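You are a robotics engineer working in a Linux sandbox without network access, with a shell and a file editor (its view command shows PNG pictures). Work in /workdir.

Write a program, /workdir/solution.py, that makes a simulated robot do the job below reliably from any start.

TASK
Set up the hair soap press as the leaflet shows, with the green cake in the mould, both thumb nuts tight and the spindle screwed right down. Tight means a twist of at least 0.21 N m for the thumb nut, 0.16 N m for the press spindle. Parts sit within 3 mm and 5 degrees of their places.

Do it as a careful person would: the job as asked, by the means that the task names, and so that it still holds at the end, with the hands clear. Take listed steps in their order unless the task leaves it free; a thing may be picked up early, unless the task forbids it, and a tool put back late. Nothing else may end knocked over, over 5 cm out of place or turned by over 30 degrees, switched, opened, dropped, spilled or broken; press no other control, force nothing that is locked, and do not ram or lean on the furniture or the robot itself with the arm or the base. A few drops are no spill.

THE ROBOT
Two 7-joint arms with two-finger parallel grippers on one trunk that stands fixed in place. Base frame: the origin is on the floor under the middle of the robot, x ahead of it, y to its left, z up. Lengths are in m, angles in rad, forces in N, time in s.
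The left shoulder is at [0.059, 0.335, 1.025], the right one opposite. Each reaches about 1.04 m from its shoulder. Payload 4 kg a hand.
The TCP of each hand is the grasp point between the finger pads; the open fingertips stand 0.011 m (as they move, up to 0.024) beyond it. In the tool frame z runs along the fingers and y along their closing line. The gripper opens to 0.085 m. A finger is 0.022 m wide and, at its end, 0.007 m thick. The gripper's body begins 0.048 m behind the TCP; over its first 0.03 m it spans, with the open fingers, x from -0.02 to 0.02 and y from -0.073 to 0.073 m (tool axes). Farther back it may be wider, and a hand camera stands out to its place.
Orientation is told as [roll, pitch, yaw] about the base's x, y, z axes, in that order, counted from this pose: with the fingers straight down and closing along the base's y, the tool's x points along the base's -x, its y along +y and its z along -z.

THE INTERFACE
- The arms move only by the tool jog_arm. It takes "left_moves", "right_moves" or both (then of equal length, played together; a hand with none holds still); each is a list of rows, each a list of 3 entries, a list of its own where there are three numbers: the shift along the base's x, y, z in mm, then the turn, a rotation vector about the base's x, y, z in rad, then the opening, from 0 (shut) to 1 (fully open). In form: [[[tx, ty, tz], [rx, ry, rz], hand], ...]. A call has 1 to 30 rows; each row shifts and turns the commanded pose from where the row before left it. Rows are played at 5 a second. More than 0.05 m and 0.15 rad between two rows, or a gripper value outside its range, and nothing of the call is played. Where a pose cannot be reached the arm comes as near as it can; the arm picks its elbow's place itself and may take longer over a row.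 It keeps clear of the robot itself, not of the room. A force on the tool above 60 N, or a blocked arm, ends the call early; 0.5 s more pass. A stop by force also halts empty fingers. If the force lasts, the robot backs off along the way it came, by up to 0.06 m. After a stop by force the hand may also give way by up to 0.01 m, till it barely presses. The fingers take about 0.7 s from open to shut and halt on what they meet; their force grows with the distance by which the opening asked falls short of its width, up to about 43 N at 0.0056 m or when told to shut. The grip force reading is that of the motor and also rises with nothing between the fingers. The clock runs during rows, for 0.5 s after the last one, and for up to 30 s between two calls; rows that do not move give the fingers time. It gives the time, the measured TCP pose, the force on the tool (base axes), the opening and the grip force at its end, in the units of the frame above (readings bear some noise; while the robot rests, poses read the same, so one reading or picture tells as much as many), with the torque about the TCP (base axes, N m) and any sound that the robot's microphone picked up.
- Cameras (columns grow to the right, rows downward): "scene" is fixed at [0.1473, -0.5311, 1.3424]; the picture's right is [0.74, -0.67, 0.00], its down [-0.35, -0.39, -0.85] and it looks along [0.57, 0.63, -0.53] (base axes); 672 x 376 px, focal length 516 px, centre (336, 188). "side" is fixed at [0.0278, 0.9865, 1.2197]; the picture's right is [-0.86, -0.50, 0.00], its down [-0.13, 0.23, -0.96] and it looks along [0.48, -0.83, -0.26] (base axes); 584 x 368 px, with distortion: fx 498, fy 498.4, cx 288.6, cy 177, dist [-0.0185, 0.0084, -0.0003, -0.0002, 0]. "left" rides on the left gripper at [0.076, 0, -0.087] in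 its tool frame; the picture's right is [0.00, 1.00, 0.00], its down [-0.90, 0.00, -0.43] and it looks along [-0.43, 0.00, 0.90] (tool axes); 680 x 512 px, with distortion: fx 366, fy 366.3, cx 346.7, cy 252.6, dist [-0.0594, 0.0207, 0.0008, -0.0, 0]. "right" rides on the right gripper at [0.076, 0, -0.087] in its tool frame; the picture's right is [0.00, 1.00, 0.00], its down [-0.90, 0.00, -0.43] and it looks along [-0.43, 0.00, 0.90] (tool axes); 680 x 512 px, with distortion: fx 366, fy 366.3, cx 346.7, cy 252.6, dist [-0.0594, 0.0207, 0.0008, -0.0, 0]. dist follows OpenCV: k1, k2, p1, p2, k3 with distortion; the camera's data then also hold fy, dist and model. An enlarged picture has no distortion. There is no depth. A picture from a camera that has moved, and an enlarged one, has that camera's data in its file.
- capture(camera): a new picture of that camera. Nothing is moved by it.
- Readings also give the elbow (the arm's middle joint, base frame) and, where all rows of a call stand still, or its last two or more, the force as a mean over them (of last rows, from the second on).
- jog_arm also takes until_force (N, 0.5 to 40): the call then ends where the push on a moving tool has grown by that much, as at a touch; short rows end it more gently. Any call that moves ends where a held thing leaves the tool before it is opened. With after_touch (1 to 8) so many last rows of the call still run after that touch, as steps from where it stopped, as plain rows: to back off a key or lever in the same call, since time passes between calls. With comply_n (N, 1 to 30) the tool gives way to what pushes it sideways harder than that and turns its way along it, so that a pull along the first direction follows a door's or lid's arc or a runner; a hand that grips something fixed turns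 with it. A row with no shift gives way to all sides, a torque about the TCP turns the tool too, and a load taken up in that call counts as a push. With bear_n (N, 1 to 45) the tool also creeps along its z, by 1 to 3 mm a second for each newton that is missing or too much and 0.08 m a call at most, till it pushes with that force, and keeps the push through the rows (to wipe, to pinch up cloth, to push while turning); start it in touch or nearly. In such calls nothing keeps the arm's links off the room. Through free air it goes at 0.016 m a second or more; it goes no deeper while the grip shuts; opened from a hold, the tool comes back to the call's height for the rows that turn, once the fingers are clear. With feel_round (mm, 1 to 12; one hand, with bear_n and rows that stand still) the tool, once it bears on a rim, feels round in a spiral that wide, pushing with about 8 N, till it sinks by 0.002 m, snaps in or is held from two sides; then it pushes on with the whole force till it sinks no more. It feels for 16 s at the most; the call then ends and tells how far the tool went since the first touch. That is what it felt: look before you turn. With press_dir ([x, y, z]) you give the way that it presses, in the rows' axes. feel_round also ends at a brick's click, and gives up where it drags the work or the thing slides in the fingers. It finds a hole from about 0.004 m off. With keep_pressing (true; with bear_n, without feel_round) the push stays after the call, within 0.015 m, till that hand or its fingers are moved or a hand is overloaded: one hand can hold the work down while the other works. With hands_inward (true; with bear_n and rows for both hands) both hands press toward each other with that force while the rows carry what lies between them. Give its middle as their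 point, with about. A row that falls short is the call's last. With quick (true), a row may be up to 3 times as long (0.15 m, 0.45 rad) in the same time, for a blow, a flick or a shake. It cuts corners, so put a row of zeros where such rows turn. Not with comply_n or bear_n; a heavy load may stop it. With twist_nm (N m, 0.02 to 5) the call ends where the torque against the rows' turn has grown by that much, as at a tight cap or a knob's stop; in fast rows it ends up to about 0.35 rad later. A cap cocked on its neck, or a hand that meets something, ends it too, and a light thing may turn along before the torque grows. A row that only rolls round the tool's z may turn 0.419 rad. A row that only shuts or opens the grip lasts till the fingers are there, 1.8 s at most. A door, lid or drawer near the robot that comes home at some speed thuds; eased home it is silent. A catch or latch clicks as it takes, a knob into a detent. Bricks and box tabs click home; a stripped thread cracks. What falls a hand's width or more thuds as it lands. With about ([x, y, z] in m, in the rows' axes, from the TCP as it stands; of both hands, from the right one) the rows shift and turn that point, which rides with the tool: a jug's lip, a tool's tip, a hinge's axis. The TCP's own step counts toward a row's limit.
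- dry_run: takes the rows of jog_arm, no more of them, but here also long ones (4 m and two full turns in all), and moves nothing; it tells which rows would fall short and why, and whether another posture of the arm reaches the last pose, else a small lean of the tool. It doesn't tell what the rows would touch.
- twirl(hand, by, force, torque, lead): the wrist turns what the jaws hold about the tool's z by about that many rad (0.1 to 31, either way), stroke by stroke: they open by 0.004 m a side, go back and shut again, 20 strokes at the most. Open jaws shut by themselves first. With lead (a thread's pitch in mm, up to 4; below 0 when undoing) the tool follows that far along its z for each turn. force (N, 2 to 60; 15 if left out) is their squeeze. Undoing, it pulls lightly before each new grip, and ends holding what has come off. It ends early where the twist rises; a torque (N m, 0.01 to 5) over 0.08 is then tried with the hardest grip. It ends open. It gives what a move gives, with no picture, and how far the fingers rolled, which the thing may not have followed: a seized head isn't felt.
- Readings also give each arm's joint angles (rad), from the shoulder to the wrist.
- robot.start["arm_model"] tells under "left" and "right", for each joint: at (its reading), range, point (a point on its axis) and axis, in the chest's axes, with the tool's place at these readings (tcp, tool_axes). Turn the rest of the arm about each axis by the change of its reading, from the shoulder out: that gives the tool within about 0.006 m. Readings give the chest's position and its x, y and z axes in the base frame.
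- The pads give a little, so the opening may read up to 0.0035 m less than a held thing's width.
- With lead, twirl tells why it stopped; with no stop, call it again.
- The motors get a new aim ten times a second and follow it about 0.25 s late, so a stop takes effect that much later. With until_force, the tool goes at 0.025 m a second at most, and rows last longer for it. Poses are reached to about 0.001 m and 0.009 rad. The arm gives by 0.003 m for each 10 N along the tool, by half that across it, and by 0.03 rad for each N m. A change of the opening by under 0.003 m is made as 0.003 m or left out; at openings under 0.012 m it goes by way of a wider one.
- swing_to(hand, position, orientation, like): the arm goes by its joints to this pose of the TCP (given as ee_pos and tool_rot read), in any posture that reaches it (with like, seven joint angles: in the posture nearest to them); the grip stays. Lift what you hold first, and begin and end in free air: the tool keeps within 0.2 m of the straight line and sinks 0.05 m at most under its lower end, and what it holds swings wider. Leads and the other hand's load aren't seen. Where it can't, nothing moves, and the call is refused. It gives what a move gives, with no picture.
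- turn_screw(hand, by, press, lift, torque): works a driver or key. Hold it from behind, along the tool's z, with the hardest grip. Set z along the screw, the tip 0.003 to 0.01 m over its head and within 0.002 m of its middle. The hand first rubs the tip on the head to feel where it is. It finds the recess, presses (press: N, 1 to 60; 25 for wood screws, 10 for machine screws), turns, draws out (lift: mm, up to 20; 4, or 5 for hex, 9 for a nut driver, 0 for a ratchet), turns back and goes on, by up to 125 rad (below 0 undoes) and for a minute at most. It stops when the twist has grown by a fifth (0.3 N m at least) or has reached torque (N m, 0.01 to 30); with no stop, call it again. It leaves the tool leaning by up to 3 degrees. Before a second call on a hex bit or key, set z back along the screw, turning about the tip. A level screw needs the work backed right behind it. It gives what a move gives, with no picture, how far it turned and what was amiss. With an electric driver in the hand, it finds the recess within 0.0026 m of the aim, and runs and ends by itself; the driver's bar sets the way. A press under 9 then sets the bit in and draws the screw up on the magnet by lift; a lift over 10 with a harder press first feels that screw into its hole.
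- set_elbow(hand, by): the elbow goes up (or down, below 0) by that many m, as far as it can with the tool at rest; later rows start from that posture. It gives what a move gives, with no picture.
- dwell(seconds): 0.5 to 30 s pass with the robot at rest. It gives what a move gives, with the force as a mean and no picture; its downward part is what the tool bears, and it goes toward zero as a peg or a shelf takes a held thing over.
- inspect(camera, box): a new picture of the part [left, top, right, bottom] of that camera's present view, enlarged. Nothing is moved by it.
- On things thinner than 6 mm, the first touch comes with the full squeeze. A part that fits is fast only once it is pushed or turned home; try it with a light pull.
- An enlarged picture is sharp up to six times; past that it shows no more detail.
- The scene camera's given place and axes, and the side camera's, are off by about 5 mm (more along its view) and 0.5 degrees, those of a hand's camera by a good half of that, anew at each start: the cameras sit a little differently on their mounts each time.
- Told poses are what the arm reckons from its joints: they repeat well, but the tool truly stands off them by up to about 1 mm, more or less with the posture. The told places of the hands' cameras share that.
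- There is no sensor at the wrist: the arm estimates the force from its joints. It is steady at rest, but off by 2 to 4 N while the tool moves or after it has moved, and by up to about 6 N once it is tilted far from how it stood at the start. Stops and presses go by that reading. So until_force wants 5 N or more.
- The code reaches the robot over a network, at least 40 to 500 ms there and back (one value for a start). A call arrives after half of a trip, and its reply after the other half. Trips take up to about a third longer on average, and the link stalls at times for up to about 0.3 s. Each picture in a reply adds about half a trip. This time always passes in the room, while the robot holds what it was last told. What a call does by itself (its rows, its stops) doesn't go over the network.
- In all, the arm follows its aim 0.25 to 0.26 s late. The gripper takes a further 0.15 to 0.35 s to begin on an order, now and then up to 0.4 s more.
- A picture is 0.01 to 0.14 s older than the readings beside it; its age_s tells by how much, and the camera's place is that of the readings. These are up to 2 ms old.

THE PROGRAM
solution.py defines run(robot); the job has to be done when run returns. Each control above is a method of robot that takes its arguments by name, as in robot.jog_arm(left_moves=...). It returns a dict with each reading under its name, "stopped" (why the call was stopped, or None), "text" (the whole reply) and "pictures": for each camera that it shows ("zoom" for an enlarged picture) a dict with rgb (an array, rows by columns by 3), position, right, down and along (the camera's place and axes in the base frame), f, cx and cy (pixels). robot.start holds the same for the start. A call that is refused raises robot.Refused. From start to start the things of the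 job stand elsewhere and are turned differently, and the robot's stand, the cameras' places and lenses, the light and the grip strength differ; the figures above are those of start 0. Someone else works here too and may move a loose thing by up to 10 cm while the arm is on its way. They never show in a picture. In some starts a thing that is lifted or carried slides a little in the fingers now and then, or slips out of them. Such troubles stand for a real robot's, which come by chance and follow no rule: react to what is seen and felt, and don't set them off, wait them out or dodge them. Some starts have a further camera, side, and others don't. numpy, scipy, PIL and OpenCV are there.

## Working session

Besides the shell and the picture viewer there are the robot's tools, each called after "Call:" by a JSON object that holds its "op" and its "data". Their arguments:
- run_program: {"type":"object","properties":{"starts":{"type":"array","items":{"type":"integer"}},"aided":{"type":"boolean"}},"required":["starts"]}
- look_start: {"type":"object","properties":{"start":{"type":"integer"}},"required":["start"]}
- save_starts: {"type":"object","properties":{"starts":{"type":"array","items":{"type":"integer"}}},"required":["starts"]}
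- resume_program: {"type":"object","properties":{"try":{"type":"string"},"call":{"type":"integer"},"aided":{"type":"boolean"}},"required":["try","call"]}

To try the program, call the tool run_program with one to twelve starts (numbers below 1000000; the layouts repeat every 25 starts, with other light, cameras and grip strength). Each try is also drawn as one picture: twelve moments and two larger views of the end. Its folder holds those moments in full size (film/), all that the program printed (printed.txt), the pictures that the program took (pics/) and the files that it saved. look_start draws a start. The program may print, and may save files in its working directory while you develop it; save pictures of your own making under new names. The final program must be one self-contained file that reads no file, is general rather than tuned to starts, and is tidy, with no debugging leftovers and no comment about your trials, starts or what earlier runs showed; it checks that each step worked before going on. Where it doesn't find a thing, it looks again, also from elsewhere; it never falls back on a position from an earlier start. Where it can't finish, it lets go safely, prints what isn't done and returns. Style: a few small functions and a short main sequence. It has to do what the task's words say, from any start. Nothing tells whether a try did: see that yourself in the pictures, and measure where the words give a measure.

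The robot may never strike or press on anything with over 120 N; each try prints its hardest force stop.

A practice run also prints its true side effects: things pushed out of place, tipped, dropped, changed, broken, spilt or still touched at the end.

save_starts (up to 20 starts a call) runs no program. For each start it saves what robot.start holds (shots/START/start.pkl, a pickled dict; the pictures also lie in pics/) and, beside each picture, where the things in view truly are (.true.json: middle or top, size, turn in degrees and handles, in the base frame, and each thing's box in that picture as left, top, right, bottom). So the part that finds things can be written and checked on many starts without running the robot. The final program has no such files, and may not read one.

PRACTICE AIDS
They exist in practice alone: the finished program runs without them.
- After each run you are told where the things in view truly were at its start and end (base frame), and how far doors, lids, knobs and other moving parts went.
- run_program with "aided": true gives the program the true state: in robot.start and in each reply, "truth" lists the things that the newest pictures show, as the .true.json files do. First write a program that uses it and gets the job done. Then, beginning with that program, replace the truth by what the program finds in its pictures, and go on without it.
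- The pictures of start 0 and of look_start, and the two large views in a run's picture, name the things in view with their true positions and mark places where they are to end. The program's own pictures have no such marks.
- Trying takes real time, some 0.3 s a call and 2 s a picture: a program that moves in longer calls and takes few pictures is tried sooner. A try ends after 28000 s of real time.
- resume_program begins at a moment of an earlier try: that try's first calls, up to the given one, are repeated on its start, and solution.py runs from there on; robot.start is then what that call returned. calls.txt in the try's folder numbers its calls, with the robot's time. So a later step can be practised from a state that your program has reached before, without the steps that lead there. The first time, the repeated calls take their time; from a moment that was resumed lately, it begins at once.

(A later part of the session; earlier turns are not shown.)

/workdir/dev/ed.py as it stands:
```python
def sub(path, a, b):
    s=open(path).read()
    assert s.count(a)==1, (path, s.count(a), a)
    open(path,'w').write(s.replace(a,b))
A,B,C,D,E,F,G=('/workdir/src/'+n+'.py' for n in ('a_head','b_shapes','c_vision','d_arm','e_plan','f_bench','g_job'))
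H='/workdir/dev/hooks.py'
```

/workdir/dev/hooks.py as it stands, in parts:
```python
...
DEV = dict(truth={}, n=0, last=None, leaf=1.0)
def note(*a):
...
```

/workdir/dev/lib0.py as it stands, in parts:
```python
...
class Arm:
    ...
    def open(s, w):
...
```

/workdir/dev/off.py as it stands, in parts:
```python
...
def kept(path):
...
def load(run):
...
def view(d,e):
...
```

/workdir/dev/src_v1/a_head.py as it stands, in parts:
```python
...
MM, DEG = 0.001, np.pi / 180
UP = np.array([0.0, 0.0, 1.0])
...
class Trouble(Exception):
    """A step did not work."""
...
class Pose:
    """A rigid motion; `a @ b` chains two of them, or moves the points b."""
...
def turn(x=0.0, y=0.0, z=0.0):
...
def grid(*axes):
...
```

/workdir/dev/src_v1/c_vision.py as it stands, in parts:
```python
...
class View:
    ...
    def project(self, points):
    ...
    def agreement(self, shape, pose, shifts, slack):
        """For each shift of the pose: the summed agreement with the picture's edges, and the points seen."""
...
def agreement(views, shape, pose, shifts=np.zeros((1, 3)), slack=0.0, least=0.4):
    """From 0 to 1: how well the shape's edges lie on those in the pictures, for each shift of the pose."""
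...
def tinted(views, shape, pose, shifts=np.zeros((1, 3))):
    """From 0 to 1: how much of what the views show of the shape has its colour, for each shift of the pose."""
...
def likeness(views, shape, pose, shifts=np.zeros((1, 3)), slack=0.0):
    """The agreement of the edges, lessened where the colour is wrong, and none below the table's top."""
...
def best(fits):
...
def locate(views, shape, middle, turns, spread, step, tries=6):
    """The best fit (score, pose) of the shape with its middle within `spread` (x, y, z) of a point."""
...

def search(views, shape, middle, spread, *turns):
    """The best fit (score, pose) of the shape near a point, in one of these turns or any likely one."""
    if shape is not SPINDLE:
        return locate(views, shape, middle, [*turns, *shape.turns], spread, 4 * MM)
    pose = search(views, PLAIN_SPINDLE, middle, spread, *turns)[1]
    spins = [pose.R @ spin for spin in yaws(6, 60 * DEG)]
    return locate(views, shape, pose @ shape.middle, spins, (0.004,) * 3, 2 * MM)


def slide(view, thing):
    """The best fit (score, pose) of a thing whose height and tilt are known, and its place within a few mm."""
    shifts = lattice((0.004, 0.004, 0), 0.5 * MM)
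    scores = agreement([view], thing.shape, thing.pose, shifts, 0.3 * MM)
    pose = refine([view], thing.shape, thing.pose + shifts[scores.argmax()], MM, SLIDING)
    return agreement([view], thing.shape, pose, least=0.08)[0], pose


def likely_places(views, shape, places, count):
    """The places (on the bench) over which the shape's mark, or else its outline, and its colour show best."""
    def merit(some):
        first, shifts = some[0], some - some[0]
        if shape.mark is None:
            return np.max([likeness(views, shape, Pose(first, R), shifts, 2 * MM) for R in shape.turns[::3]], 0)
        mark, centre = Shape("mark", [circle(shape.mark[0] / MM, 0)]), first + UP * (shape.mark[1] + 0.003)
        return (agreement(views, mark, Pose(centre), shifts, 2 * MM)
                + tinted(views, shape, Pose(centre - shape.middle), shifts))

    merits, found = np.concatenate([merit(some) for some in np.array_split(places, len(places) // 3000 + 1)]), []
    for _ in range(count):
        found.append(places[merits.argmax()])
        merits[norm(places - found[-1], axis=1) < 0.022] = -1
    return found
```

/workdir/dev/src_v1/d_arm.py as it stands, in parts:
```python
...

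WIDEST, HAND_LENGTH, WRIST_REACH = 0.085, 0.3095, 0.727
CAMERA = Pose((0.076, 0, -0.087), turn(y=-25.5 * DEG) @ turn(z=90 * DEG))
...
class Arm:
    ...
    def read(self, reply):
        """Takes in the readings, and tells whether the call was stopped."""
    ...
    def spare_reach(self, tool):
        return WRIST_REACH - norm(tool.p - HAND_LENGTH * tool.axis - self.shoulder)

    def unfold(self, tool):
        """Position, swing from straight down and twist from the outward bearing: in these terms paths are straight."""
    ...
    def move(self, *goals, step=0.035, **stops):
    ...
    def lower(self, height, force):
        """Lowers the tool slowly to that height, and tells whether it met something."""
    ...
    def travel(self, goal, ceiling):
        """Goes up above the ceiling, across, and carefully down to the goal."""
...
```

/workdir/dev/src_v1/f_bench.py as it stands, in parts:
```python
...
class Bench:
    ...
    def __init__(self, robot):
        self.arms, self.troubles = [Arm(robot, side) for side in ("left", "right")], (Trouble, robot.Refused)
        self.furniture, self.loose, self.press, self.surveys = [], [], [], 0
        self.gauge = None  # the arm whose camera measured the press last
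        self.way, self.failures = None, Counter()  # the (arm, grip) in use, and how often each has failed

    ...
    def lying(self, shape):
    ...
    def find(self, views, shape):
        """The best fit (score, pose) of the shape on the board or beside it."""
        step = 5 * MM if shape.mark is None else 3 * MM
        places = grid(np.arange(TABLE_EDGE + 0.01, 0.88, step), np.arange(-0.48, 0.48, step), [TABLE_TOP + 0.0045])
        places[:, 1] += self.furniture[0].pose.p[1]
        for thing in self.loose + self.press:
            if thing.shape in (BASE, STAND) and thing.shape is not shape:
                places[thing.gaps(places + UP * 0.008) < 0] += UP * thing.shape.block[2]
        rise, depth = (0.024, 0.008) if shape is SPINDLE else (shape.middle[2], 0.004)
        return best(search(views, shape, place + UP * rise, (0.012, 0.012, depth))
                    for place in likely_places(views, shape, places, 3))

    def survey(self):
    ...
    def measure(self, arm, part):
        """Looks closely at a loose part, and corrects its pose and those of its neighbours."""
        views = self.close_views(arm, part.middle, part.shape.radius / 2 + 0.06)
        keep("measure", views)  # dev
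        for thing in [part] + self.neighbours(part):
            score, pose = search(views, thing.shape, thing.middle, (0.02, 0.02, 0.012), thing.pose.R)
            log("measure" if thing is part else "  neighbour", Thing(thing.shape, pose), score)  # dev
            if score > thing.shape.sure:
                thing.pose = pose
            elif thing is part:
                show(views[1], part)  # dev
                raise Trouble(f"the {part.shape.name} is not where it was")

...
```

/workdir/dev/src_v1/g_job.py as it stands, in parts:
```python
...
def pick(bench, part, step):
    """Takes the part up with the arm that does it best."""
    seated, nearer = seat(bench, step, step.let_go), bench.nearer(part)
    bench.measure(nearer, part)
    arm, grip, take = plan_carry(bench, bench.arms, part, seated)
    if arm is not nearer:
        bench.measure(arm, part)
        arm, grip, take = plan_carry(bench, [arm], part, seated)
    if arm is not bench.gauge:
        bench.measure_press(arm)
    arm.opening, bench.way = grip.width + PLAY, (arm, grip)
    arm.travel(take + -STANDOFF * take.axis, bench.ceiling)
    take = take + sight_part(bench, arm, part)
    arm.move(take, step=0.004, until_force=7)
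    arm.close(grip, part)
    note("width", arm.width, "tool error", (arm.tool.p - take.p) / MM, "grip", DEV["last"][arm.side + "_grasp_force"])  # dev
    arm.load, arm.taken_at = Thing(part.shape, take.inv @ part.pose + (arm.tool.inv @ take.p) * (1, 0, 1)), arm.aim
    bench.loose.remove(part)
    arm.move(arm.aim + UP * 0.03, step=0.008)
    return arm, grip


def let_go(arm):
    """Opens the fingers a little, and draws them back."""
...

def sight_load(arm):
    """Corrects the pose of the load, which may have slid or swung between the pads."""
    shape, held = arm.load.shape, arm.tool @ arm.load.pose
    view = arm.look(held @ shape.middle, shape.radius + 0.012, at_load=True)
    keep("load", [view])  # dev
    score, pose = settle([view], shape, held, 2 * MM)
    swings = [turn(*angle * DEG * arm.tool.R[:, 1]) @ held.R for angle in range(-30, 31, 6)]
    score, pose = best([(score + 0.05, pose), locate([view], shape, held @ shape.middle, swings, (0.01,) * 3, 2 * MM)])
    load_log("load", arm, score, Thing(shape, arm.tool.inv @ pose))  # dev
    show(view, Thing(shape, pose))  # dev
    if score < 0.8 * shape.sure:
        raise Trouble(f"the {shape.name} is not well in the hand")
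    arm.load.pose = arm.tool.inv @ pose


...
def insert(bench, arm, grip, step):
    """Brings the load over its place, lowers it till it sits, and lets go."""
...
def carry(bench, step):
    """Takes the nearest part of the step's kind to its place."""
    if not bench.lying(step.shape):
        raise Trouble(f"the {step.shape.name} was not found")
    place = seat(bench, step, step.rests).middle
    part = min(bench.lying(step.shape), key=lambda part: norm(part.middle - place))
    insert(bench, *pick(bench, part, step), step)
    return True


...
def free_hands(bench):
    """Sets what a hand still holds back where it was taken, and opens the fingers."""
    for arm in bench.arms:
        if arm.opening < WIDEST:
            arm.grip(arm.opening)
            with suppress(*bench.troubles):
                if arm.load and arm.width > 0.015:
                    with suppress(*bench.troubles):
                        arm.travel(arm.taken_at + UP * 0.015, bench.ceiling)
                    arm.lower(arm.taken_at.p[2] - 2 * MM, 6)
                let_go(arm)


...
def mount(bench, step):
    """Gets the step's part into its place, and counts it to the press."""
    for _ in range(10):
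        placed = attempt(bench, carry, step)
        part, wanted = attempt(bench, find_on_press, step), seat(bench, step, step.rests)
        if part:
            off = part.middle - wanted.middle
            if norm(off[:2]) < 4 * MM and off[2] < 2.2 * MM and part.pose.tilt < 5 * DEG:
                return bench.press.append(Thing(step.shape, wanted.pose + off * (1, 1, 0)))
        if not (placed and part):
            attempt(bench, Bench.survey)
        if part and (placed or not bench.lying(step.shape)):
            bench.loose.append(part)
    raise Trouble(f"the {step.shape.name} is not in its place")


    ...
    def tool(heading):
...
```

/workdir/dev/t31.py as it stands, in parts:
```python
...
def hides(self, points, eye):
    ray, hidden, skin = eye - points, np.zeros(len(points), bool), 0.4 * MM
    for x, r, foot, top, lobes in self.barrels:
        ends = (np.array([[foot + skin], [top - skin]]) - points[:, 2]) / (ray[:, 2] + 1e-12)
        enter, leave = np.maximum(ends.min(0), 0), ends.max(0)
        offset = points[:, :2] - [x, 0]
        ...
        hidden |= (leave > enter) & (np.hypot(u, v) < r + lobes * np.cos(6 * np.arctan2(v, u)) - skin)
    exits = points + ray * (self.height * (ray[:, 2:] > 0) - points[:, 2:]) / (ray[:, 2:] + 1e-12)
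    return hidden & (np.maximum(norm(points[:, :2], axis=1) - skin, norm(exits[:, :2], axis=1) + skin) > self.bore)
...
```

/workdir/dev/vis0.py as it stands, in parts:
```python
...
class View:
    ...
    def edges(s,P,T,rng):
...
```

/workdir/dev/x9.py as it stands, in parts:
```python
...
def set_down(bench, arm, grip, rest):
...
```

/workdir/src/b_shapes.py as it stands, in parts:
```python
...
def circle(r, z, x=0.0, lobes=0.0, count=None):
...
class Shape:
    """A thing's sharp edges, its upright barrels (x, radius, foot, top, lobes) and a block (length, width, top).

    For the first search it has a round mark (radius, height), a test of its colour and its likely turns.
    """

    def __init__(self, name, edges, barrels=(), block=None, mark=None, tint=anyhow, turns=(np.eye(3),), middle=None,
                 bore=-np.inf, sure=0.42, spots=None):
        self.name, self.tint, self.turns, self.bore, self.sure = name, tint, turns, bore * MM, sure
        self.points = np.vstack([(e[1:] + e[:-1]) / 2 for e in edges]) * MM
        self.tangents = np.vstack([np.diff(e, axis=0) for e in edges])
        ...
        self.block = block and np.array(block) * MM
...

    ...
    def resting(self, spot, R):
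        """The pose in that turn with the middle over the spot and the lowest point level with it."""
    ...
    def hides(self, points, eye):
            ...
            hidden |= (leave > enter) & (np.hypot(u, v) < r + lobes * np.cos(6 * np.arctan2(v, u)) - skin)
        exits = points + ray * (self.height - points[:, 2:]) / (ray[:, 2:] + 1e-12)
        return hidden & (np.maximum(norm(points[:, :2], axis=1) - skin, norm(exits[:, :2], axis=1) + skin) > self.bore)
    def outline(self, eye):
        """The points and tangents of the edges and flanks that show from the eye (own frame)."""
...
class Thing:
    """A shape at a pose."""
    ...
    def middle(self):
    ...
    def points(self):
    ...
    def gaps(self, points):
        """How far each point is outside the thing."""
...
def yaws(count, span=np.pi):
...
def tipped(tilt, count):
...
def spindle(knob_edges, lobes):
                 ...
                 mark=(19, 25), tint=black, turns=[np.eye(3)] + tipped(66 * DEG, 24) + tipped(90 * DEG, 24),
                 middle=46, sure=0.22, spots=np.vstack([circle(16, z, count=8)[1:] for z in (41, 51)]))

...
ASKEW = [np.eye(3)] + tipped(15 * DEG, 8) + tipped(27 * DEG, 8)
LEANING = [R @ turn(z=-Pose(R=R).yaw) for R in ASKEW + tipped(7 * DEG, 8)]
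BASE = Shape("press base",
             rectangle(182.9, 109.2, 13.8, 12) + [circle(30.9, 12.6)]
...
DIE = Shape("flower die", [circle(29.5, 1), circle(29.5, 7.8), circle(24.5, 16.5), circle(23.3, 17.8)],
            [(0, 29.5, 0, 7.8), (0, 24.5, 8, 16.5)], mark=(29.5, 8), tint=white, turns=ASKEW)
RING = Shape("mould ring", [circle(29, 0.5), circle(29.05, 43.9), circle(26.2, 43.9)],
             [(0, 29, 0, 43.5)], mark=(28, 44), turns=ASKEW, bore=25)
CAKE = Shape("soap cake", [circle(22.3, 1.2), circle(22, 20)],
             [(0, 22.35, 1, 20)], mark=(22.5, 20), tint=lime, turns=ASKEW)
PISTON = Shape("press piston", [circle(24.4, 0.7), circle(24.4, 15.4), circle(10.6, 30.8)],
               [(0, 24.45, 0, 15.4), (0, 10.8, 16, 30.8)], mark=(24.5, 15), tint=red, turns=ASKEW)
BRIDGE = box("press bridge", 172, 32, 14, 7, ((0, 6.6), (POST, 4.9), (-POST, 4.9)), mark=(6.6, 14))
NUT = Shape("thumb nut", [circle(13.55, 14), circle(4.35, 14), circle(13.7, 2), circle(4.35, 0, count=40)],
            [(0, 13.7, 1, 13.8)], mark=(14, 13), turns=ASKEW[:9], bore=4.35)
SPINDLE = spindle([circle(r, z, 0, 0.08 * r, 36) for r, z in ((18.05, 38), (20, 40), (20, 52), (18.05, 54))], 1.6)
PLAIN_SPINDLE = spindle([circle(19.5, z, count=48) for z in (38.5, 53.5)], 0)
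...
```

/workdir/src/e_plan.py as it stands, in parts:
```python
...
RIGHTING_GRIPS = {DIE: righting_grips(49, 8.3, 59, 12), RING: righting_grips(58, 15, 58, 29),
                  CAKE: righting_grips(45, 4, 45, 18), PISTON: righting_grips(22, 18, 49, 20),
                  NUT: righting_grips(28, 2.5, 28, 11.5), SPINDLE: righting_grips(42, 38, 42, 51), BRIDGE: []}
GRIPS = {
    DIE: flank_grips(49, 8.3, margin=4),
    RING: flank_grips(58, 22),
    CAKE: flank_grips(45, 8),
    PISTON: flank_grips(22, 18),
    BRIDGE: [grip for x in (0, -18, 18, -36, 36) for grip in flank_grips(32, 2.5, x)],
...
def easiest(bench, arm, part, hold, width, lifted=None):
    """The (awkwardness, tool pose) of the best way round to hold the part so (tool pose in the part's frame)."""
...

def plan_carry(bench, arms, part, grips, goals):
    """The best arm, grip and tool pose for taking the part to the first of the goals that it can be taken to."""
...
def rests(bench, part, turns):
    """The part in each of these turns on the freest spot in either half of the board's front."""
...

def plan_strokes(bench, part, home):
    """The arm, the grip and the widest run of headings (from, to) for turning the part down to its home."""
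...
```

View /tmp/m.jpg

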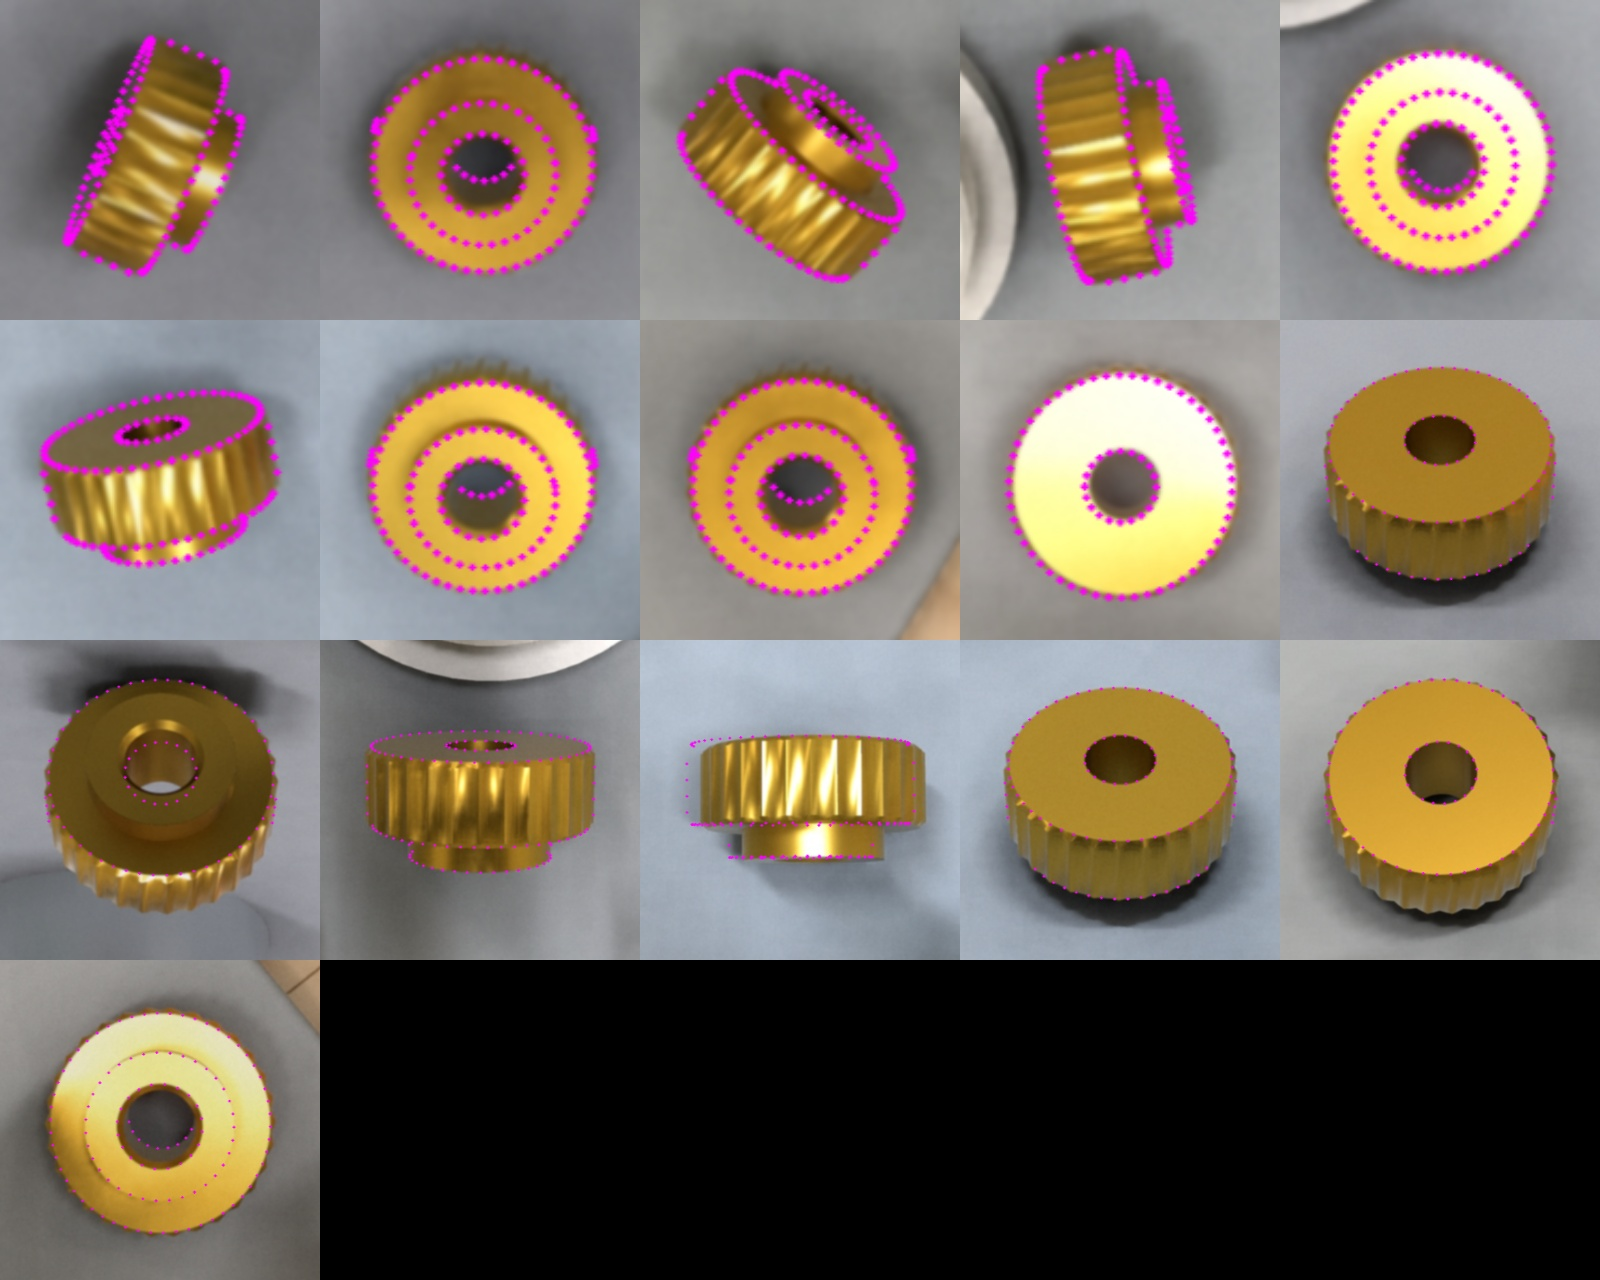

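```bash
cd /workdir; grep -h "^ON PRESS" runs/0{32,37,38,39,40}_*/printed.txt | python3 -c "
import sys,re,collections,numpy as np
D=collections.defaultdict(list)
for l in sys.stdin:
    m=re.match(r'ON PRESS (.*?) (\d\.\d\d) .*tilt ([\d.]+) .*rel \[(.*?)\]',l)
    r=[float(x) for x in m[4].split()]
    if float(m[2])>(0.42 if 'spindle' not in m[1] else .22): D[m[1]].append(r[2])
for k,v in D.items(): print(k,np.round(sorted(v),1))
"
cd dev; cat > e11.py <<'E'
from ed import *
# shapes
sub(B, '''    For the first search it has a round mark (radius, height), a test of its colour and its likely turns.
''', '''    For the first search it has a round mark (radius, height), a test of its colour and its likely turns; `falls` are
    the further sets of turns in which it may come to lie when it is dropped.
''')
sub(B, '''                 bore=-np.inf, sure=0.42, spots=None):
        self.name, self.tint, self.turns, self.bore, self.sure = name, tint, turns, bore * MM, sure
''', '''                 bore=-np.inf, sure=0.42, spots=None, falls=()):
        self.name, self.tint, self.turns, self.falls, self.bore, self.sure = name, tint, turns, falls, bore * MM, sure
''')
sub(B, "(self.height - points[:, 2:])", "(self.height * (ray[:, 2:] > 0) - points[:, 2:])")
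sub(B, '''middle=46, sure=0.22, spots=np.vstack([circle(16, z, count=8)[1:] for z in (41, 51)]))''',
 '''falls=[FLIPPED], middle=46, sure=0.22, spots=np.vstack([circle(16, z, count=8)[1:] for z in (41, 51)]))''')
sub(B, '''BASE = Shape("press base",''', '''LYING, FLIPPED = tipped(90 * DEG, 24), [R @ turn(x=np.pi) for R in ASKEW]
BASE = Shape("press base",''')
sub(B, "tint=white, turns=ASKEW)", "tint=white, turns=ASKEW, falls=[FLIPPED])")
sub(B, "mark=(28, 44), turns=ASKEW, bore=25)", "mark=(28, 44), turns=ASKEW, falls=[LYING], bore=25)")
sub(B, "tint=lime, turns=ASKEW)", "tint=lime, turns=ASKEW, falls=[LYING])")
sub(B, '''[circle(24.4, 0.7), circle(24.4, 15.4), circle(10.6, 30.8)],
               [(0, 24.45, 0, 15.4), (0, 10.8, 16, 30.8)], mark=(24.5, 15), tint=red, turns=ASKEW)''',
 '''[circle(24.4, 0.7), circle(24.4, 15.4), circle(10.6, 30.8)],
               [(0, 24.45, 0, 15.4), (0, 10.8, 16, 30.8)], mark=(24.5, 15), tint=red, turns=ASKEW,
               falls=[LYING, tipped(130 * DEG, 24), FLIPPED])''')
sub(B, '''NUT = Shape("thumb nut", [circle(13.55, 14), circle(4.35, 14), circle(13.7, 2), circle(4.35, 0, count=40)],
            [(0, 13.7, 1, 13.8)], mark=(14, 13), turns=ASKEW[:9], bore=4.35)''',
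'''NUT = Shape("thumb nut", [circle(13.55, 14), circle(4.35, 14), circle(13.55, 4.05), circle(8.9, 0), circle(5.15, 0)],
            [(0, 13.9, 4.05, 13.8), (0, 8.9, 0, 4.05)], mark=(14, 13), turns=ASKEW[:9], falls=[LYING, FLIPPED[:9]],
            bore=4.35)''')
# vision
old = open(C).read()
a, b = old.index('def search('), old.index('def slide(')
sub(C, old[a:b], '''def search(views, shape, middle, spread, turns):
    """The best fit (score, pose) of the shape near a point, in about one of these turns."""
    if shape is not SPINDLE:
        return locate(views, shape, middle, turns, spread, 4 * MM)
    pose = locate(views, PLAIN_SPINDLE, middle, turns, spread, 4 * MM)[1]
    spins = [pose.R @ spin for spin in yaws(6, 60 * DEG)]
    return locate(views, shape, pose @ shape.middle, spins, (0.004,) * 3, 2 * MM)


def search_fallen(views, shape, middles, spread):
    """The fit (score, pose) near one of these points, any way up, that explains the most edges."""
    fits = [search(views, shape, *where) for where in product(middles, [spread], (shape.turns, *shape.falls))]
    return max(fits, key=lambda fit: (fit[0] - 0.15) * sum(len(view.outline(shape, fit[1])[0]) for view in views))


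''')
old = open(C).read()
a = old.index('def likely_places(')
sub(C, old[a:], '''def likely_places(views, shape, places, turns=()):
    """The places (on the bench) over which the shape shows best: its outline in these turns, or else its mark."""
    def merit(some):
        first, shifts = some[0], some - some[0]
        if turns:
            return np.max([likeness(views, shape, shape.resting(first, R), shifts, 2 * MM) for R in turns], 0)
        mark, centre = Shape("mark", [circle(shape.mark[0] / MM, 0)]), first + UP * (shape.mark[1] + 0.003)
        return (agreement(views, mark, Pose(centre), shifts, 2 * MM)
                + tinted(views, shape, Pose(centre - shape.middle), shifts))

    merits, found = np.concatenate([merit(some) for some in np.array_split(places, len(places) // 3000 + 1)]), []
    for _ in range(3):
        found.append(places[merits.argmax()])
        merits[norm(places - found[-1], axis=1) < 0.022] = -1
    return found
''')
# bench
sub(F, '''        rise, depth = (0.024, 0.008) if shape is SPINDLE else (shape.middle[2], 0.004)
        return best(search(views, shape, place + UP * rise, (0.012, 0.012, depth))
                    for place in likely_places(views, shape, places, 3))
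''', '''        likely = likely_places(views, shape, places, shape.turns[::3] if shape.mark is None else ())
        if shape in self.dropped:
            likely += [place for turns in shape.falls for place in likely_places(views, shape, places, turns[::2])]
            return search_fallen(views, shape, likely + UP * 0.02, (0.008, 0.008, 0.012))
        rise, depth = (0.024, 0.008) if shape is SPINDLE else (shape.middle[2], 0.004)
        return best(search(views, shape, place + UP * rise, (0.012, 0.012, depth), shape.turns) for place in likely)
''')
sub(F, '''            score, pose = search(views, thing.shape, thing.middle, (0.02, 0.02, 0.012), thing.pose.R)
''', '''            shape, spread = thing.shape, (0.02, 0.02, 0.012)
            score, pose = (search_fallen(views, shape, [thing.middle], spread) if shape in self.dropped
                           else search(views, shape, thing.middle, spread, [thing.pose.R, *shape.turns]))
''')
sub(F, "            if score > thing.shape.sure:\n", "            if score > shape.sure:\n")
sub(F, "self.furniture, self.loose, self.press, self.surveys = [], [], [], 0", "self.furniture, self.loose, self.press, self.dropped, self.surveys = [], [], [], set(), 0")
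# arm
sub(D, "WIDEST, HAND_LENGTH, WRIST_REACH = 0.085, 0.3095, 0.727", "WIDEST, HAND_LENGTH, WRIST_REACH = 0.085, 0.3095, (0.3, 0.727)")
sub(D, '''        return WRIST_REACH - norm(tool.p - HAND_LENGTH * tool.axis - self.shoulder)
''', '''        distance = norm(tool.p - HAND_LENGTH * tool.axis - self.shoulder)
        return min(distance - WRIST_REACH[0], WRIST_REACH[1] - distance)
''')
# plan
old = open(E).read()
a, b = old.index('def plan_carry'), old.index('def plan_strokes')
sub(E, old[a:b], '''def rests(bench, part):
    """The part as it could be set down on the freest spots of the board: upright, about to fall so, or lying."""
    spots = []
    for y in (0.03, -0.21):
        places = bench.furniture[0].pose @ grid(np.arange(-0.21, -0.1, 0.02), np.arange(y, y + 0.19, 0.02), [0.009])
        room = np.min([thing.gaps(places) for thing in bench.loose + bench.press if thing is not part], axis=0)
        spots += [places[room.argmax()]] * int(room.max() > part.shape.radius + 0.015)
    tilts = np.array([90] if part.shape is SPINDLE else [0, 30, 55, 90]) * DEG
    return [Thing(part.shape, part.shape.resting(spot, R))
            for tilt in tilts[tilts < part.pose.tilt + 28 * DEG] for R in tipped(tilt, 4) for spot in spots]


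def ways_to(bench, arms, part, grips, goals):
    """For each goal that the part can be taken to: the best (arm, grip, tool pose there, tool pose at the goal)."""
    takes = [(*easiest(bench, arm, part, grip.pose, grip.width), arm, grip) for arm, grip in product(arms, grips)]
    for goal in goals:
        ways = [(np.inf,)]
        for taking, take, arm, grip in takes:
            if taking < np.inf:
                putting, put = easiest(bench, arm, goal, grip.pose, grip.width, lifted=part)
                ways.append((taking + putting + grip.dislike + 0.6 * bench.failures[arm, grip], arm, grip, take, put))
        cost, *way = min(ways, key=lambda way: way[0])
        if cost < np.inf:
            note(f"plan {part.shape.name} cost {cost:.2f} {way[0].side} grip {grips.index(way[1])} lean {(np.pi-way[1].pose.tilt)/DEG:.0f} tilt {part.pose.tilt/DEG:.0f} -> {goal.pose.tilt/DEG:.0f}", way[0].unfold(way[2])[3:] / DEG, way[0].unfold(way[3])[3:] / DEG, goal.pose.p)  # dev
            yield way


def plan_carry(bench, arms, part, seated):
    """The arm, the grip and the tool pose for taking the part and, if it must be set down first, the pose for that."""
    for arm, grip, take, _ in ways_to(bench, arms, part, GRIPS[part.shape], [seated]):
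        return arm, grip, take, None
    for way in ways_to(bench, arms, part, GRIPS[part.shape] + RIGHTING_GRIPS[part.shape], rests(bench, part)):
        return way
    raise Trouble(f"no grip reaches both the {part.shape.name} and its place")


''')
# job
sub(G, "    arm, grip, take = plan_carry(bench, bench.arms, part, seated)", "    arm, grip, take, aside = plan_carry(bench, bench.arms, part, seated)")
sub(G, "        arm, grip, take = plan_carry(bench, [arm], part, seated)", "        arm, grip, take, aside = plan_carry(bench, [arm], part, seated)")
sub(G, '''    arm.move(arm.aim + UP * 0.03, step=0.008)
    return arm, grip
''', '''    arm.move(arm.aim + UP * 0.03, step=0.008)
    return arm, grip, aside
''')
sub(G, '''def sight_load(arm):''', '''def set_down(bench, arm, put):
    """Lowers the load onto the bench at that tool pose, and lets go."""
    with suppress(*bench.troubles):
        arm.travel(put + UP * 0.015, bench.ceiling)
    arm.lower(put.p[2] - 2 * MM, 6)
    note("DOWN", bool(DEV["last"].get("stopped")), (arm.tool.p - put.p) / MM, arm.force)  # dev
    let_go(arm)


def sight_load(arm):''')
sub(G, '''    """Takes the nearest part of the step's kind to its place."""''', '''    """Takes the nearest part of the step's kind to its place (True), or sets it down so that it can be taken there."""''')
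sub(G, '''    insert(bench, *pick(bench, part, step), step)
    return True
''', '''    arm, grip, aside = pick(bench, part, step)
    if aside:
        return set_down(bench, arm, aside)
    insert(bench, arm, grip, step)
    return True
''')
sub(G, '''            with suppress(*bench.troubles):
                if arm.load and arm.width > 0.015:
                    with suppress(*bench.troubles):
                        arm.travel(arm.taken_at + UP * 0.015, bench.ceiling)
                    arm.lower(arm.taken_at.p[2] - 2 * MM, 6)
                let_go(arm)
''', '''            if arm.load:
                bench.dropped.add(arm.load.shape)
            with suppress(*bench.troubles):
                if arm.load and arm.width > 0.015:
                    set_down(bench, arm, arm.taken_at)
                else:
                    let_go(arm)
''')
sub(G, "norm(off[:2]) < 4 * MM and off[2] < 2.2 * MM and", "norm(off[:2]) < 4 * MM and -5 * MM < off[2] < 2.2 * MM and")
E
PYTHONPATH=. python3 e11.py; cat > t32.py <<'E'
from off import *
# close views of fallen and upright parts with the any-way-up search
S={'die':DIE,'ring':RING,'cake':CAKE,'piston':PISTON,'nut':NUT,'spindle':SPINDLE}
def check(f,shape):
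    vs,T=kept(f); v=vs[0]
    if shape.name not in T: return
    t=min(T[shape.name],key=lambda t:norm(v.project(np.array(t['centre']))[0]-(340,256)))
    c=np.array(t['centre'])+(.004,-.003,.003); t0=time.time()
    fits=[search(vs,shape,c,(.02,.02,.012),F) for F in (shape.turns,*shape.falls)]
    w=[(s-.15)*sum(len(v.outline(shape,p)[0]) for v in vs) for s,p in fits]
    k=int(np.argmax(w)); s,p=fits[k]; e=(p@(UP*shape.height/2)-t['centre'])/MM
    tl=p.tilt/DEG; ok=abs(tl-t['tilt'])<8 or (shape in (RING,CAKE) and abs(180-tl-t['tilt'])<8)
    print('ok ' if ok and s>shape.sure else 'BAD',f[14:],shape.name,'true',t['tilt'],'got %.0f %.2f'%(tl,s),e.round(1),[(round(float(a[0]),2),round(a[1].tilt/DEG),round(x)) for a,x in zip(fits,w)],'%.1fs'%(time.time()-t0),flush=True)
if sys.argv[1]=='f':
    for f in sorted(glob.glob('/workdir/runs/041_start*/k*fallen_*')):
        if 'k007_fallen_die' not in f: check(f,S[f.split('_')[-1][:-4]])
    for k in ('079','083','087','088'): check('/workdir/runs/040_start4/k%s_measure.pkl'%k,NUT)
else:
    for f in sorted(glob.glob('/workdir/runs/0[34][09]_start*/k*measure*'))[::2]:
        vs,T=kept(f); v=vs[0]
        sh=min([s for s in [*S.values(),BRIDGE] if s.name in T],key=lambda s:min(norm(v.project(np.array(t['centre']))[0]-(340,256)) for t in T[s.name]))
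        if sh is not BRIDGE: check(f,sh)
E
python3 t32.py f > /tmp/f.txt 2>&1 & python3 t32.py u > /tmp/u.txt 2>&1; wait; cat /tmp/f.txt /tmp/u.txt | cut -c1-190
```

```text
flower die [ 7.5  8.3  8.8  8.8  8.9  9.   9.   9.   9.1  9.2  9.2  9.2  9.3  9.8
  9.8 12.  12.9 13.3 13.8 13.9]
mould ring [-4.  15.4 16.  16.  16.1 16.1 16.2 16.3 16.3 16.4 16.4 16.6 16.7 16.7
 17.  17.1]
soap cake [20.  20.2 23.4 23.8 24.2 24.4 24.5 24.6 25.2 25.5 25.8 25.9 26.  26.4
 27.  29.1]
press piston [45.3 47.1 47.6 47.8 48.  48.4 48.4 48.4 48.5 48.5 49.6 49.6 49.8 49.8
 50.6]
press bridge [83.2 83.2 83.3 83.5 83.7 83.9 84.  84.  84.2 84.3 84.5 84.5 84.6 84.7
 84.9]
thumb nut [ 96.7  97.2  97.4  97.8  97.9  97.9  98.   98.   98.   98.   98.1  98.1
  98.1  98.2  98.2  98.3  98.3  98.4  98.5  98.6  98.6  98.7  98.7  98.7
  98.9  99.   99.   99.   99.1  99.1  99.2  99.3  99.9  99.9 100.  100.5
 100.7 101.8 102.1 102.7 103.5 103.6 103.8 104.3 104.4 104.8 104.9 105.
 105.4 105.4 105.5 105.6 105.6 105.6 105.6 105.7 105.7 105.7 105.7 105.7
 105.8 105.9 105.9 105.9 106.  106.1 106.1 106.2 106.3 106.4 106.4 106.4
 106.4 106.4 106.5 106.8 106.9 107.  107.2 107.4 107.4 107.9 108.2 109.4]
press spindle [79.1 79.3 79.4 79.6 80.  80.2 80.3 80.4 81.2 81.2 81.3 81.4 81.5 82.9
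 85.5 85.6 87.1 87.5 87.8 88.9 89.6 89.8 90.  90.2 90.2 90.5 90.7 90.8
 90.8 90.8 90.8 90.9 91.1 91.5 91.6 91.7 92.1 92.6]
ok  041_start0/k007_fallen_ring.pkl mould ring true 90 got 90 0.43 [ 0.  -0.2 -0.4] [(0.22, 12, 21), (0.43, 90, 71)] 1.3s
ok  041_start0/k009_fallen_piston.pkl press piston true 90 got 89 0.55 [ 1.1 -0.4 -0.6] [(0.23, 33, 24), (0.55, 89, 107), (0.26, 128, 22), (0.25, 167, 18)] 1.8s
BAD 041_start0/k011_fallen_nut.pkl thumb nut true 90 got 165 0.27 [1.4 0.7 2.6] [(0.27, 14, 24), (0.14, 90, -3), (0.27, 165, 35)] 1.1s
ok  041_start0/k015_fallen_ring.pkl mould ring true 180 got 0 0.80 [ 0.5  0.7 -0.3] [(0.8, 0, 209), (0.25, 92, 32)] 1.3s
BAD 041_start0/k017_fallen_piston.pkl press piston true 180 got 171 0.67 [-0.7 -1.  -0.7] [(0.47, 0, 88), (0.2, 90, 14), (0.46, 133, 63), (0.67, 171, 104)] 1.9s
ok  041_start0/k019_fallen_nut.pkl thumb nut true 180 got 180 0.61 [ 0.3 -0.1  0.5] [(0.76, 0, 123), (0.22, 86, 19), (0.61, 180, 133)] 1.2s
ok  041_start12/k007_fallen_ring.pkl mould ring true 90 got 91 0.48 [0.2 0.6 0.3] [(0.25, 11, 38), (0.48, 91, 104)] 1.1s
BAD 041_start12/k009_fallen_cake.pkl soap cake true 94 got 90 0.40 [-0.   1.5  0.6] [(0.26, 29, 23), (0.4, 90, 55)] 0.8s
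ok  041_start12/k011_fallen_piston.pkl press piston true 90 got 91 0.51 [ 0.9  1.1 -0.6] [(0.21, 4, 18), (0.51, 91, 107), (0.25, 126, 20), (0.28, 167, 23)] 1.7s
BAD 041_start12/k013_fallen_nut.pkl thumb nut true 90 got 88 0.39 [-3.9  2.1 -0.4] [(0.23, 17, 18), (0.39, 88, 68), (0.24, 160, 26)] 0.9s
ok  041_start12/k017_fallen_ring.pkl mould ring true 180 got 0 0.84 [ 0.3  1.2 -0.9] [(0.84, 0, 218), (0.25, 92, 25)] 1.0s
BAD 041_start12/k019_fallen_piston.pkl press piston true 180 got 0 0.39 [ 1.   0.2 15.3] [(0.39, 0, 74), (0.17, 95, 4), (0.43, 133, 58), (0.51, 172, 72)] 1.6s
ok  041_start5/k008_fallen_ring.pkl mould ring true 90 got 92 0.50 [ 0.7 -0.  -0.3] [(0.24, 0, 28), (0.5, 92, 106)] 0.9s
BAD 041_start5/k011_fallen_nut.pkl thumb nut true 90 got 85 0.28 [ 6.6 20.2  3. ] [(0.3, 12, 30), (0.28, 85, 42), (0.29, 180, 36)] 0.9s
ok  041_start5/k015_fallen_ring.pkl mould ring true 180 got 0 0.85 [ 0.4  0.1 -0.5] [(0.85, 0, 226), (0.26, 91, 27)] 1.0s
ok  041_start5/k017_fallen_nut.pkl thumb nut true 180 got 179 0.63 [-0.3  0.9  0.7] [(0.8, 0, 125), (0.25, 91, 27), (0.63, 179, 135)] 0.9s
BAD 041_start9/k010_fallen_cake.pkl soap cake true 94 got 90 0.41 [-0.2 -1.5  0.6] [(0.28, 25, 28), (0.41, 90, 56)] 0.7s
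ok  041_start9/k012_fallen_piston.pkl press piston true 90 got 89 0.55 [-1.7 -1.  -0. ] [(0.24, 29, 27), (0.55, 89, 114), (0.24, 129, 17), (0.24, 166, 18)] 1.5s
ok  041_start9/k014_fallen_nut.pkl thumb nut true 90 got 90 0.55 [-0.1  0.6 -0.5] [(0.32, 0, 34), (0.55, 90, 105), (0.28, 166, 39)] 0.9s
BAD 041_start9/k018_fallen_die.pkl flower die true 180 got 20 0.41 [-2.5  1.9 14.5] [(0.41, 20, 114), (0.8, 180, 99)] 0.8s
ok  041_start9/k020_fallen_cake.pkl soap cake true 180 got 0 0.78 [-1.3 -0.4 -0.2] [(0.78, 0, 104), (0.15, 89, 0)] 0.7s
ok  041_start9/k022_fallen_piston.pkl press piston true 180 got 179 0.53 [0.3 1.3 0.3] [(0.37, 0, 60), (0.2, 93, 11), (0.39, 134, 50), (0.53, 179, 65)] 1.5s
ok  041_start9/k024_fallen_nut.pkl thumb nut true 180 got 179 0.63 [ 0.5  0.7 -0.1] [(0.79, 0, 127), (0.23, 90, 23), (0.63, 179, 135)] 0.9s
ok  040_start4/k079_measure.pkl thumb nut true 180 got 180 0.65 [ 0.4 -0.   0.5] [(0.78, 0, 128), (0.24, 87, 24), (0.65, 180, 144)] 0.9s
ok  040_start4/k083_measure.pkl thumb nut true 180 got 178 0.68 [ 0.6 -0.3 -0.1] [(0.79, 0, 124), (0.26, 91, 32), (0.68, 178, 146)] 0.9s
ok  040_start4/k087_measure.pkl thumb nut true 180 got 180 0.65 [ 0.4 -0.1  0.3] [(0.78, 0, 129), (0.19, 91, 11), (0.65, 180, 145)] 1.1s
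ok  040_start4/k088_measure.pkl thumb nut true 180 got 180 0.58 [ 1.  -1.   1.8] [(0.74, 0, 116), (0.21, 88, 17), (0.58, 180, 121)] 1.0s
ok  030_start0/k001_measure.pkl flower die true 0 got 0 0.72 [-0.3 -0.  -0.9] [(0.72, 0, 228), (0.75, 180, 92)] 1.3s
ok  030_start0/k012_measure.pkl mould ring true 0 got 0 0.82 [-0.3 -0.4 -0.8] [(0.82, 0, 216), (0.29, 90, 44)] 1.4s
ok  030_start0/k021_measure.pkl soap cake true 0 got 0 0.71 [ 0.1  0.1 -1.2] [(0.71, 0, 104), (0.16, 92, 2)] 1.0s
ok  030_start0/k045_measure.pkl thumb nut true 0 got 0 0.81 [ 0.3  0.9 -0.7] [(0.81, 0, 134), (0.21, 87, 15), (0.5, 178, 101)] 1.3s
ok  030_start0/k070_measure.pkl press spindle true 90 got 89 0.33 [ 0.1 -0.2  0.6] [(0.33, 89, 87), (0.11, 156, -17)] 2.4s
ok  030_start0/k081_measure.pkl press spindle true 90 got 91 0.37 [-0.1  0.6 -0.3] [(0.37, 91, 110), (0.09, 161, -23)] 2.5s
ok  030_start0/k102_measure.pkl press spindle true 90 got 90 0.36 [-0.2  0.  -0.1] [(0.36, 90, 101), (0.11, 160, -16)] 2.4s
ok  030_start1/k009_measure.pkl mould ring true 0 got 0 0.81 [ 0.7 -0.3  0.5] [(0.81, 0, 213), (0.3, 91, 46)] 1.1s
ok  030_start1/k017_measure.pkl soap cake true 0 got 0 0.77 [-0.2  1.5 -0.6] [(0.77, 0, 112), (0.16, 93, 1)] 0.8s
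ok  030_start1/k041_measure.pkl thumb nut true 0 got 0 0.79 [0.1 1.  0.1] [(0.79, 0, 117), (0.25, 86, 29), (0.46, 173, 89)] 1.0s
ok  030_start1/k047_measure.pkl thumb nut true 0 got 0 0.77 [-0.   0.8  0.3] [(0.77, 0, 113), (0.25, 86, 27), (0.46, 172, 90)] 1.0s
BAD 030_start1/k060_measure.pkl thumb nut true 0 got 179 0.36 [-0.4  3.4 -4.3] [(0.32, 0, 38), (0.27, 91, 32), (0.36, 179, 62)] 0.9s
ok  030_start1/k077_measure.pkl press spindle true 65 got 65 0.43 [ 0.6  2.1 -0.1] [(0.43, 65, 118), (0.14, 170, -5)] 1.9s
ok  030_start3/k009_measure.pkl mould ring true 0 got 0 0.80 [ 0.7 -0.1 -0.7] [(0.8, 0, 213), (0.25, 91, 29)] 0.9s
ok  030_start3/k016_measure.pkl flower die true 0 got 0 0.73 [ 0.5 -0.1 -1.1] [(0.73, 0, 243), (0.8, 179, 112)] 0.8s
ok  030_start3/k024_measure.pkl flower die true 0 got 0 0.73 [0.4 0.2 0.5] [(0.73, 0, 240), (0.8, 180, 110)] 0.9s
ok  039_start10/k001_measure.pkl flower die true 0 got 0 0.74 [-0.1 -0.4 -0.5] [(0.74, 0, 250), (0.77, 180, 108)] 1.0s
ok  039_start10/k012_measure.pkl mould ring true 0 got 0 0.81 [ 0.4  0.1 -0.3] [(0.81, 0, 207), (0.32, 90, 52)] 1.0s
ok  039_start10/k023_measure.pkl soap cake true 0 got 0 0.73 [ 0.7 -0.5 -0.2] [(0.73, 0, 96), (0.16, 88, 3)] 0.7s
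ok  039_start10/k053_measure.pkl thumb nut true 0 got 0 0.82 [ 0.4  0.1 -0.4] [(0.82, 0, 134), (0.17, 87, 6), (0.5, 178, 99)] 0.9s
ok  039_start10/k079_measure.pkl press spindle true 0 got 0 0.64 [ 0.2 -0.2  0.1] [(0.64, 0, 92), (0.25, 164, 37)] 2.0s
ok  039_start11/k011_measure.pkl mould ring true 0 got 0 0.82 [0.2 0.6 0.3] [(0.82, 0, 214), (0.23, 91, 20)] 1.1s
ok  039_start11/k029_measure.pkl press piston true 0 got 0 0.72 [ 0.3 -0.4 -0.7] [(0.72, 0, 148), (0.19, 94, 10), (0.48, 131, 67), (0.69, 175, 97)] 1.7s
ok  039_start11/k052_measure.pkl thumb nut true 0 got 0 0.83 [ 0.8 -0.9  0. ] [(0.83, 0, 138), (0.22, 86, 20), (0.5, 178, 101)] 0.9s
ok  039_start11/k080_measure.pkl press spindle true 66 got 66 0.46 [ 0.8 -1.1 -0.4] [(0.46, 66, 123), (0.14, 152, -5)] 2.6s
ok  039_start12/k002_measure.pkl flower die true 0 got 0 0.68 [-0.8  1.6  0.4] [(0.68, 0, 222), (0.75, 172, 110)] 1.0s
ok  039_start12/k022_measure.pkl soap cake true 17 got 17 0.62 [ 0.6  0.6 -0.8] [(0.62, 17, 101), (0.13, 89, -4)] 0.8s
ok  039_start12/k032_measure.pkl press piston true 0 got 0 0.80 [-0.2  1.3 -0.4] [(0.8, 0, 180), (0.22, 92, 18), (0.53, 131, 80), (0.76, 178, 106)] 1.8s
ok  039_start12/k063_measure.pkl thumb nut true 0 got 0 0.81 [-0.1  1.4  0.3] [(0.81, 0, 134), (0.36, 100, 59), (0.49, 177, 98)] 1.1s
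ok  039_start12/k087_measure.pkl press spindle true 0 got 0 0.64 [-0.1  1.2  0. ] [(0.64, 0, 91), (0.27, 163, 48)] 2.7s
ok  039_start2/k011_measure.pkl mould ring true 0 got 0 0.69 [-0.5 -0.8 -1. ] [(0.69, 0, 165), (0.3, 90, 39)] 1.1s
ok  039_start2/k022_measure.pkl soap cake true 0 got 0 0.67 [ 0.5 -0.3 -0.4] [(0.67, 0, 96), (0.12, 89, -8)] 0.8s
ok  039_start2/k054_measure.pkl thumb nut true 0 got 0 0.80 [ 0.2  0.3 -0.7] [(0.8, 0, 129), (0.24, 88, 25), (0.48, 178, 91)] 1.0s
ok  039_start2/k068_measure.pkl thumb nut true 0 got 0 0.77 [-0.2 -0.3 -1. ] [(0.77, 0, 113), (0.19, 90, 11), (0.44, 172, 82)] 1.1s
ok  040_start29/k001_measure.pkl flower die true 0 got 0 0.67 [ 0.4  0.8 -0.4] [(0.67, 0, 209), (0.73, 176, 89)] 0.9s
ok  040_start29/k020_measure.pkl soap cake true 27 got 27 0.60 [ 0.5  0.3 -0.6] [(0.6, 27, 97), (0.12, 92, -7)] 0.7s
ok  040_start29/k048_measure.pkl thumb nut true 0 got 0 0.83 [ 1.  -0.1 -1.1] [(0.83, 0, 139), (0.2, 85, 14), (0.49, 179, 103)] 0.9s
ok  040_start29/k061_measure.pkl thumb nut true 0 got 0 0.84 [ 1.3  0.  -0.5] [(0.84, 0, 137), (0.17, 89, 5), (0.49, 178, 96)] 1.0s
ok  040_start29/k074_measure.pkl press spindle true 90 got 90 0.40 [0.7 0.3 1.2] [(0.4, 90, 116), (0.13, 165, -8)] 1.9s
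ok  040_start31/k002_measure.pkl flower die true 0 got 0 0.71 [ 0.7 -0.   0.4] [(0.71, 0, 232), (0.8, 180, 108)] 1.0s
ok  040_start31/k022_measure.pkl soap cake true 0 got 0 0.75 [ 1.1 -0.6 -0.1] [(0.75, 0, 111), (0.16, 91, 3)] 0.9s
ok  040_start31/k038_measure.pkl press piston true 0 got 0 0.69 [ 1.3 -0.4 -0.4] [(0.69, 0, 145), (0.17, 90, 6), (0.46, 130, 64), (0.61, 174, 84)] 1.6s
ok  040_start31/k051_measure.pkl press piston true 0 got 0 0.72 [ 0.8 -0.6 -0.4] [(0.72, 0, 152), (0.21, 95, 17), (0.48, 128, 66), (0.68, 179, 91)] 1.7s
ok  040_start31/k072_measure.pkl thumb nut true 0 got 0 0.85 [ 0.6 -0.7  0.3] [(0.85, 0, 128), (0.12, 87, -10), (0.5, 174, 101)] 1.0s
ok  040_start31/k098_measure.pkl press spindle true 65 got 65 0.48 [ 1.   0.3 -0.8] [(0.48, 65, 138), (0.14, 164, -4)] 2.3s
ok  040_start4/k001_measure.pkl flower die true 0 got 0 0.57 [1.3 0.2 1.2] [(0.57, 0, 170), (0.64, 169, 86)] 1.3s
ok  040_start4/k016_measure.pkl mould ring true 0 got 0 0.80 [ 1.8 -0.1  0.9] [(0.8, 0, 211), (0.33, 92, 44)] 1.2s
ok  040_start4/k031_measure.pkl soap cake true 24 got 25 0.57 [ 1.4 -0.4  0.4] [(0.57, 25, 91), (0.12, 92, -6)] 0.8s
ok  040_start4/k060_measure.pkl thumb nut true 0 got 0 0.80 [ 1.4 -0.9  0.5] [(0.8, 0, 124), (0.18, 90, 9), (0.49, 178, 94)] 1.1s
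ok  040_start4/k073_measure.pkl thumb nut true 0 got 0 0.77 [ 1.6 -1.6  0.7] [(0.77, 0, 113), (0.17, 85, 5), (0.49, 176, 96)] 1.1s
ok  040_start4/k083_measure.pkl thumb nut true 180 got 178 0.68 [ 0.6 -0.3 -0.1] [(0.79, 0, 124), (0.26, 91, 32), (0.68, 178, 146)] 1.1s
ok  040_start4/k088_measure.pkl thumb nut true 180 got 180 0.58 [ 1.  -1.   1.8] [(0.74, 0, 116), (0.21, 88, 17), (0.58, 180, 121)] 1.1s
ok  040_start6/k002_measure.pkl flower die true 0 got 0 0.59 [-0.1  0.5 -0.7] [(0.59, 0, 183), (0.79, 179, 107)] 1.2s
ok  040_start6/k022_measure.pkl soap cake true 0 got 0 0.72 [ 0.7 -0.4 -0.7] [(0.72, 0, 107), (0.13, 91, -4)] 0.9s
ok  040_start6/k053_measure.pkl thumb nut true 0 got 0 0.84 [ 0.2 -0.6 -0. ] [(0.84, 0, 139), (0.25, 89, 25), (0.5, 178, 98)] 1.2s
ok  040_start6/k079_measure.pkl press spindle true 65 got 65 0.47 [ 0.6  1.1 -0.3] [(0.47, 65, 132), (0.14, 167, -2)] 2.3s
```

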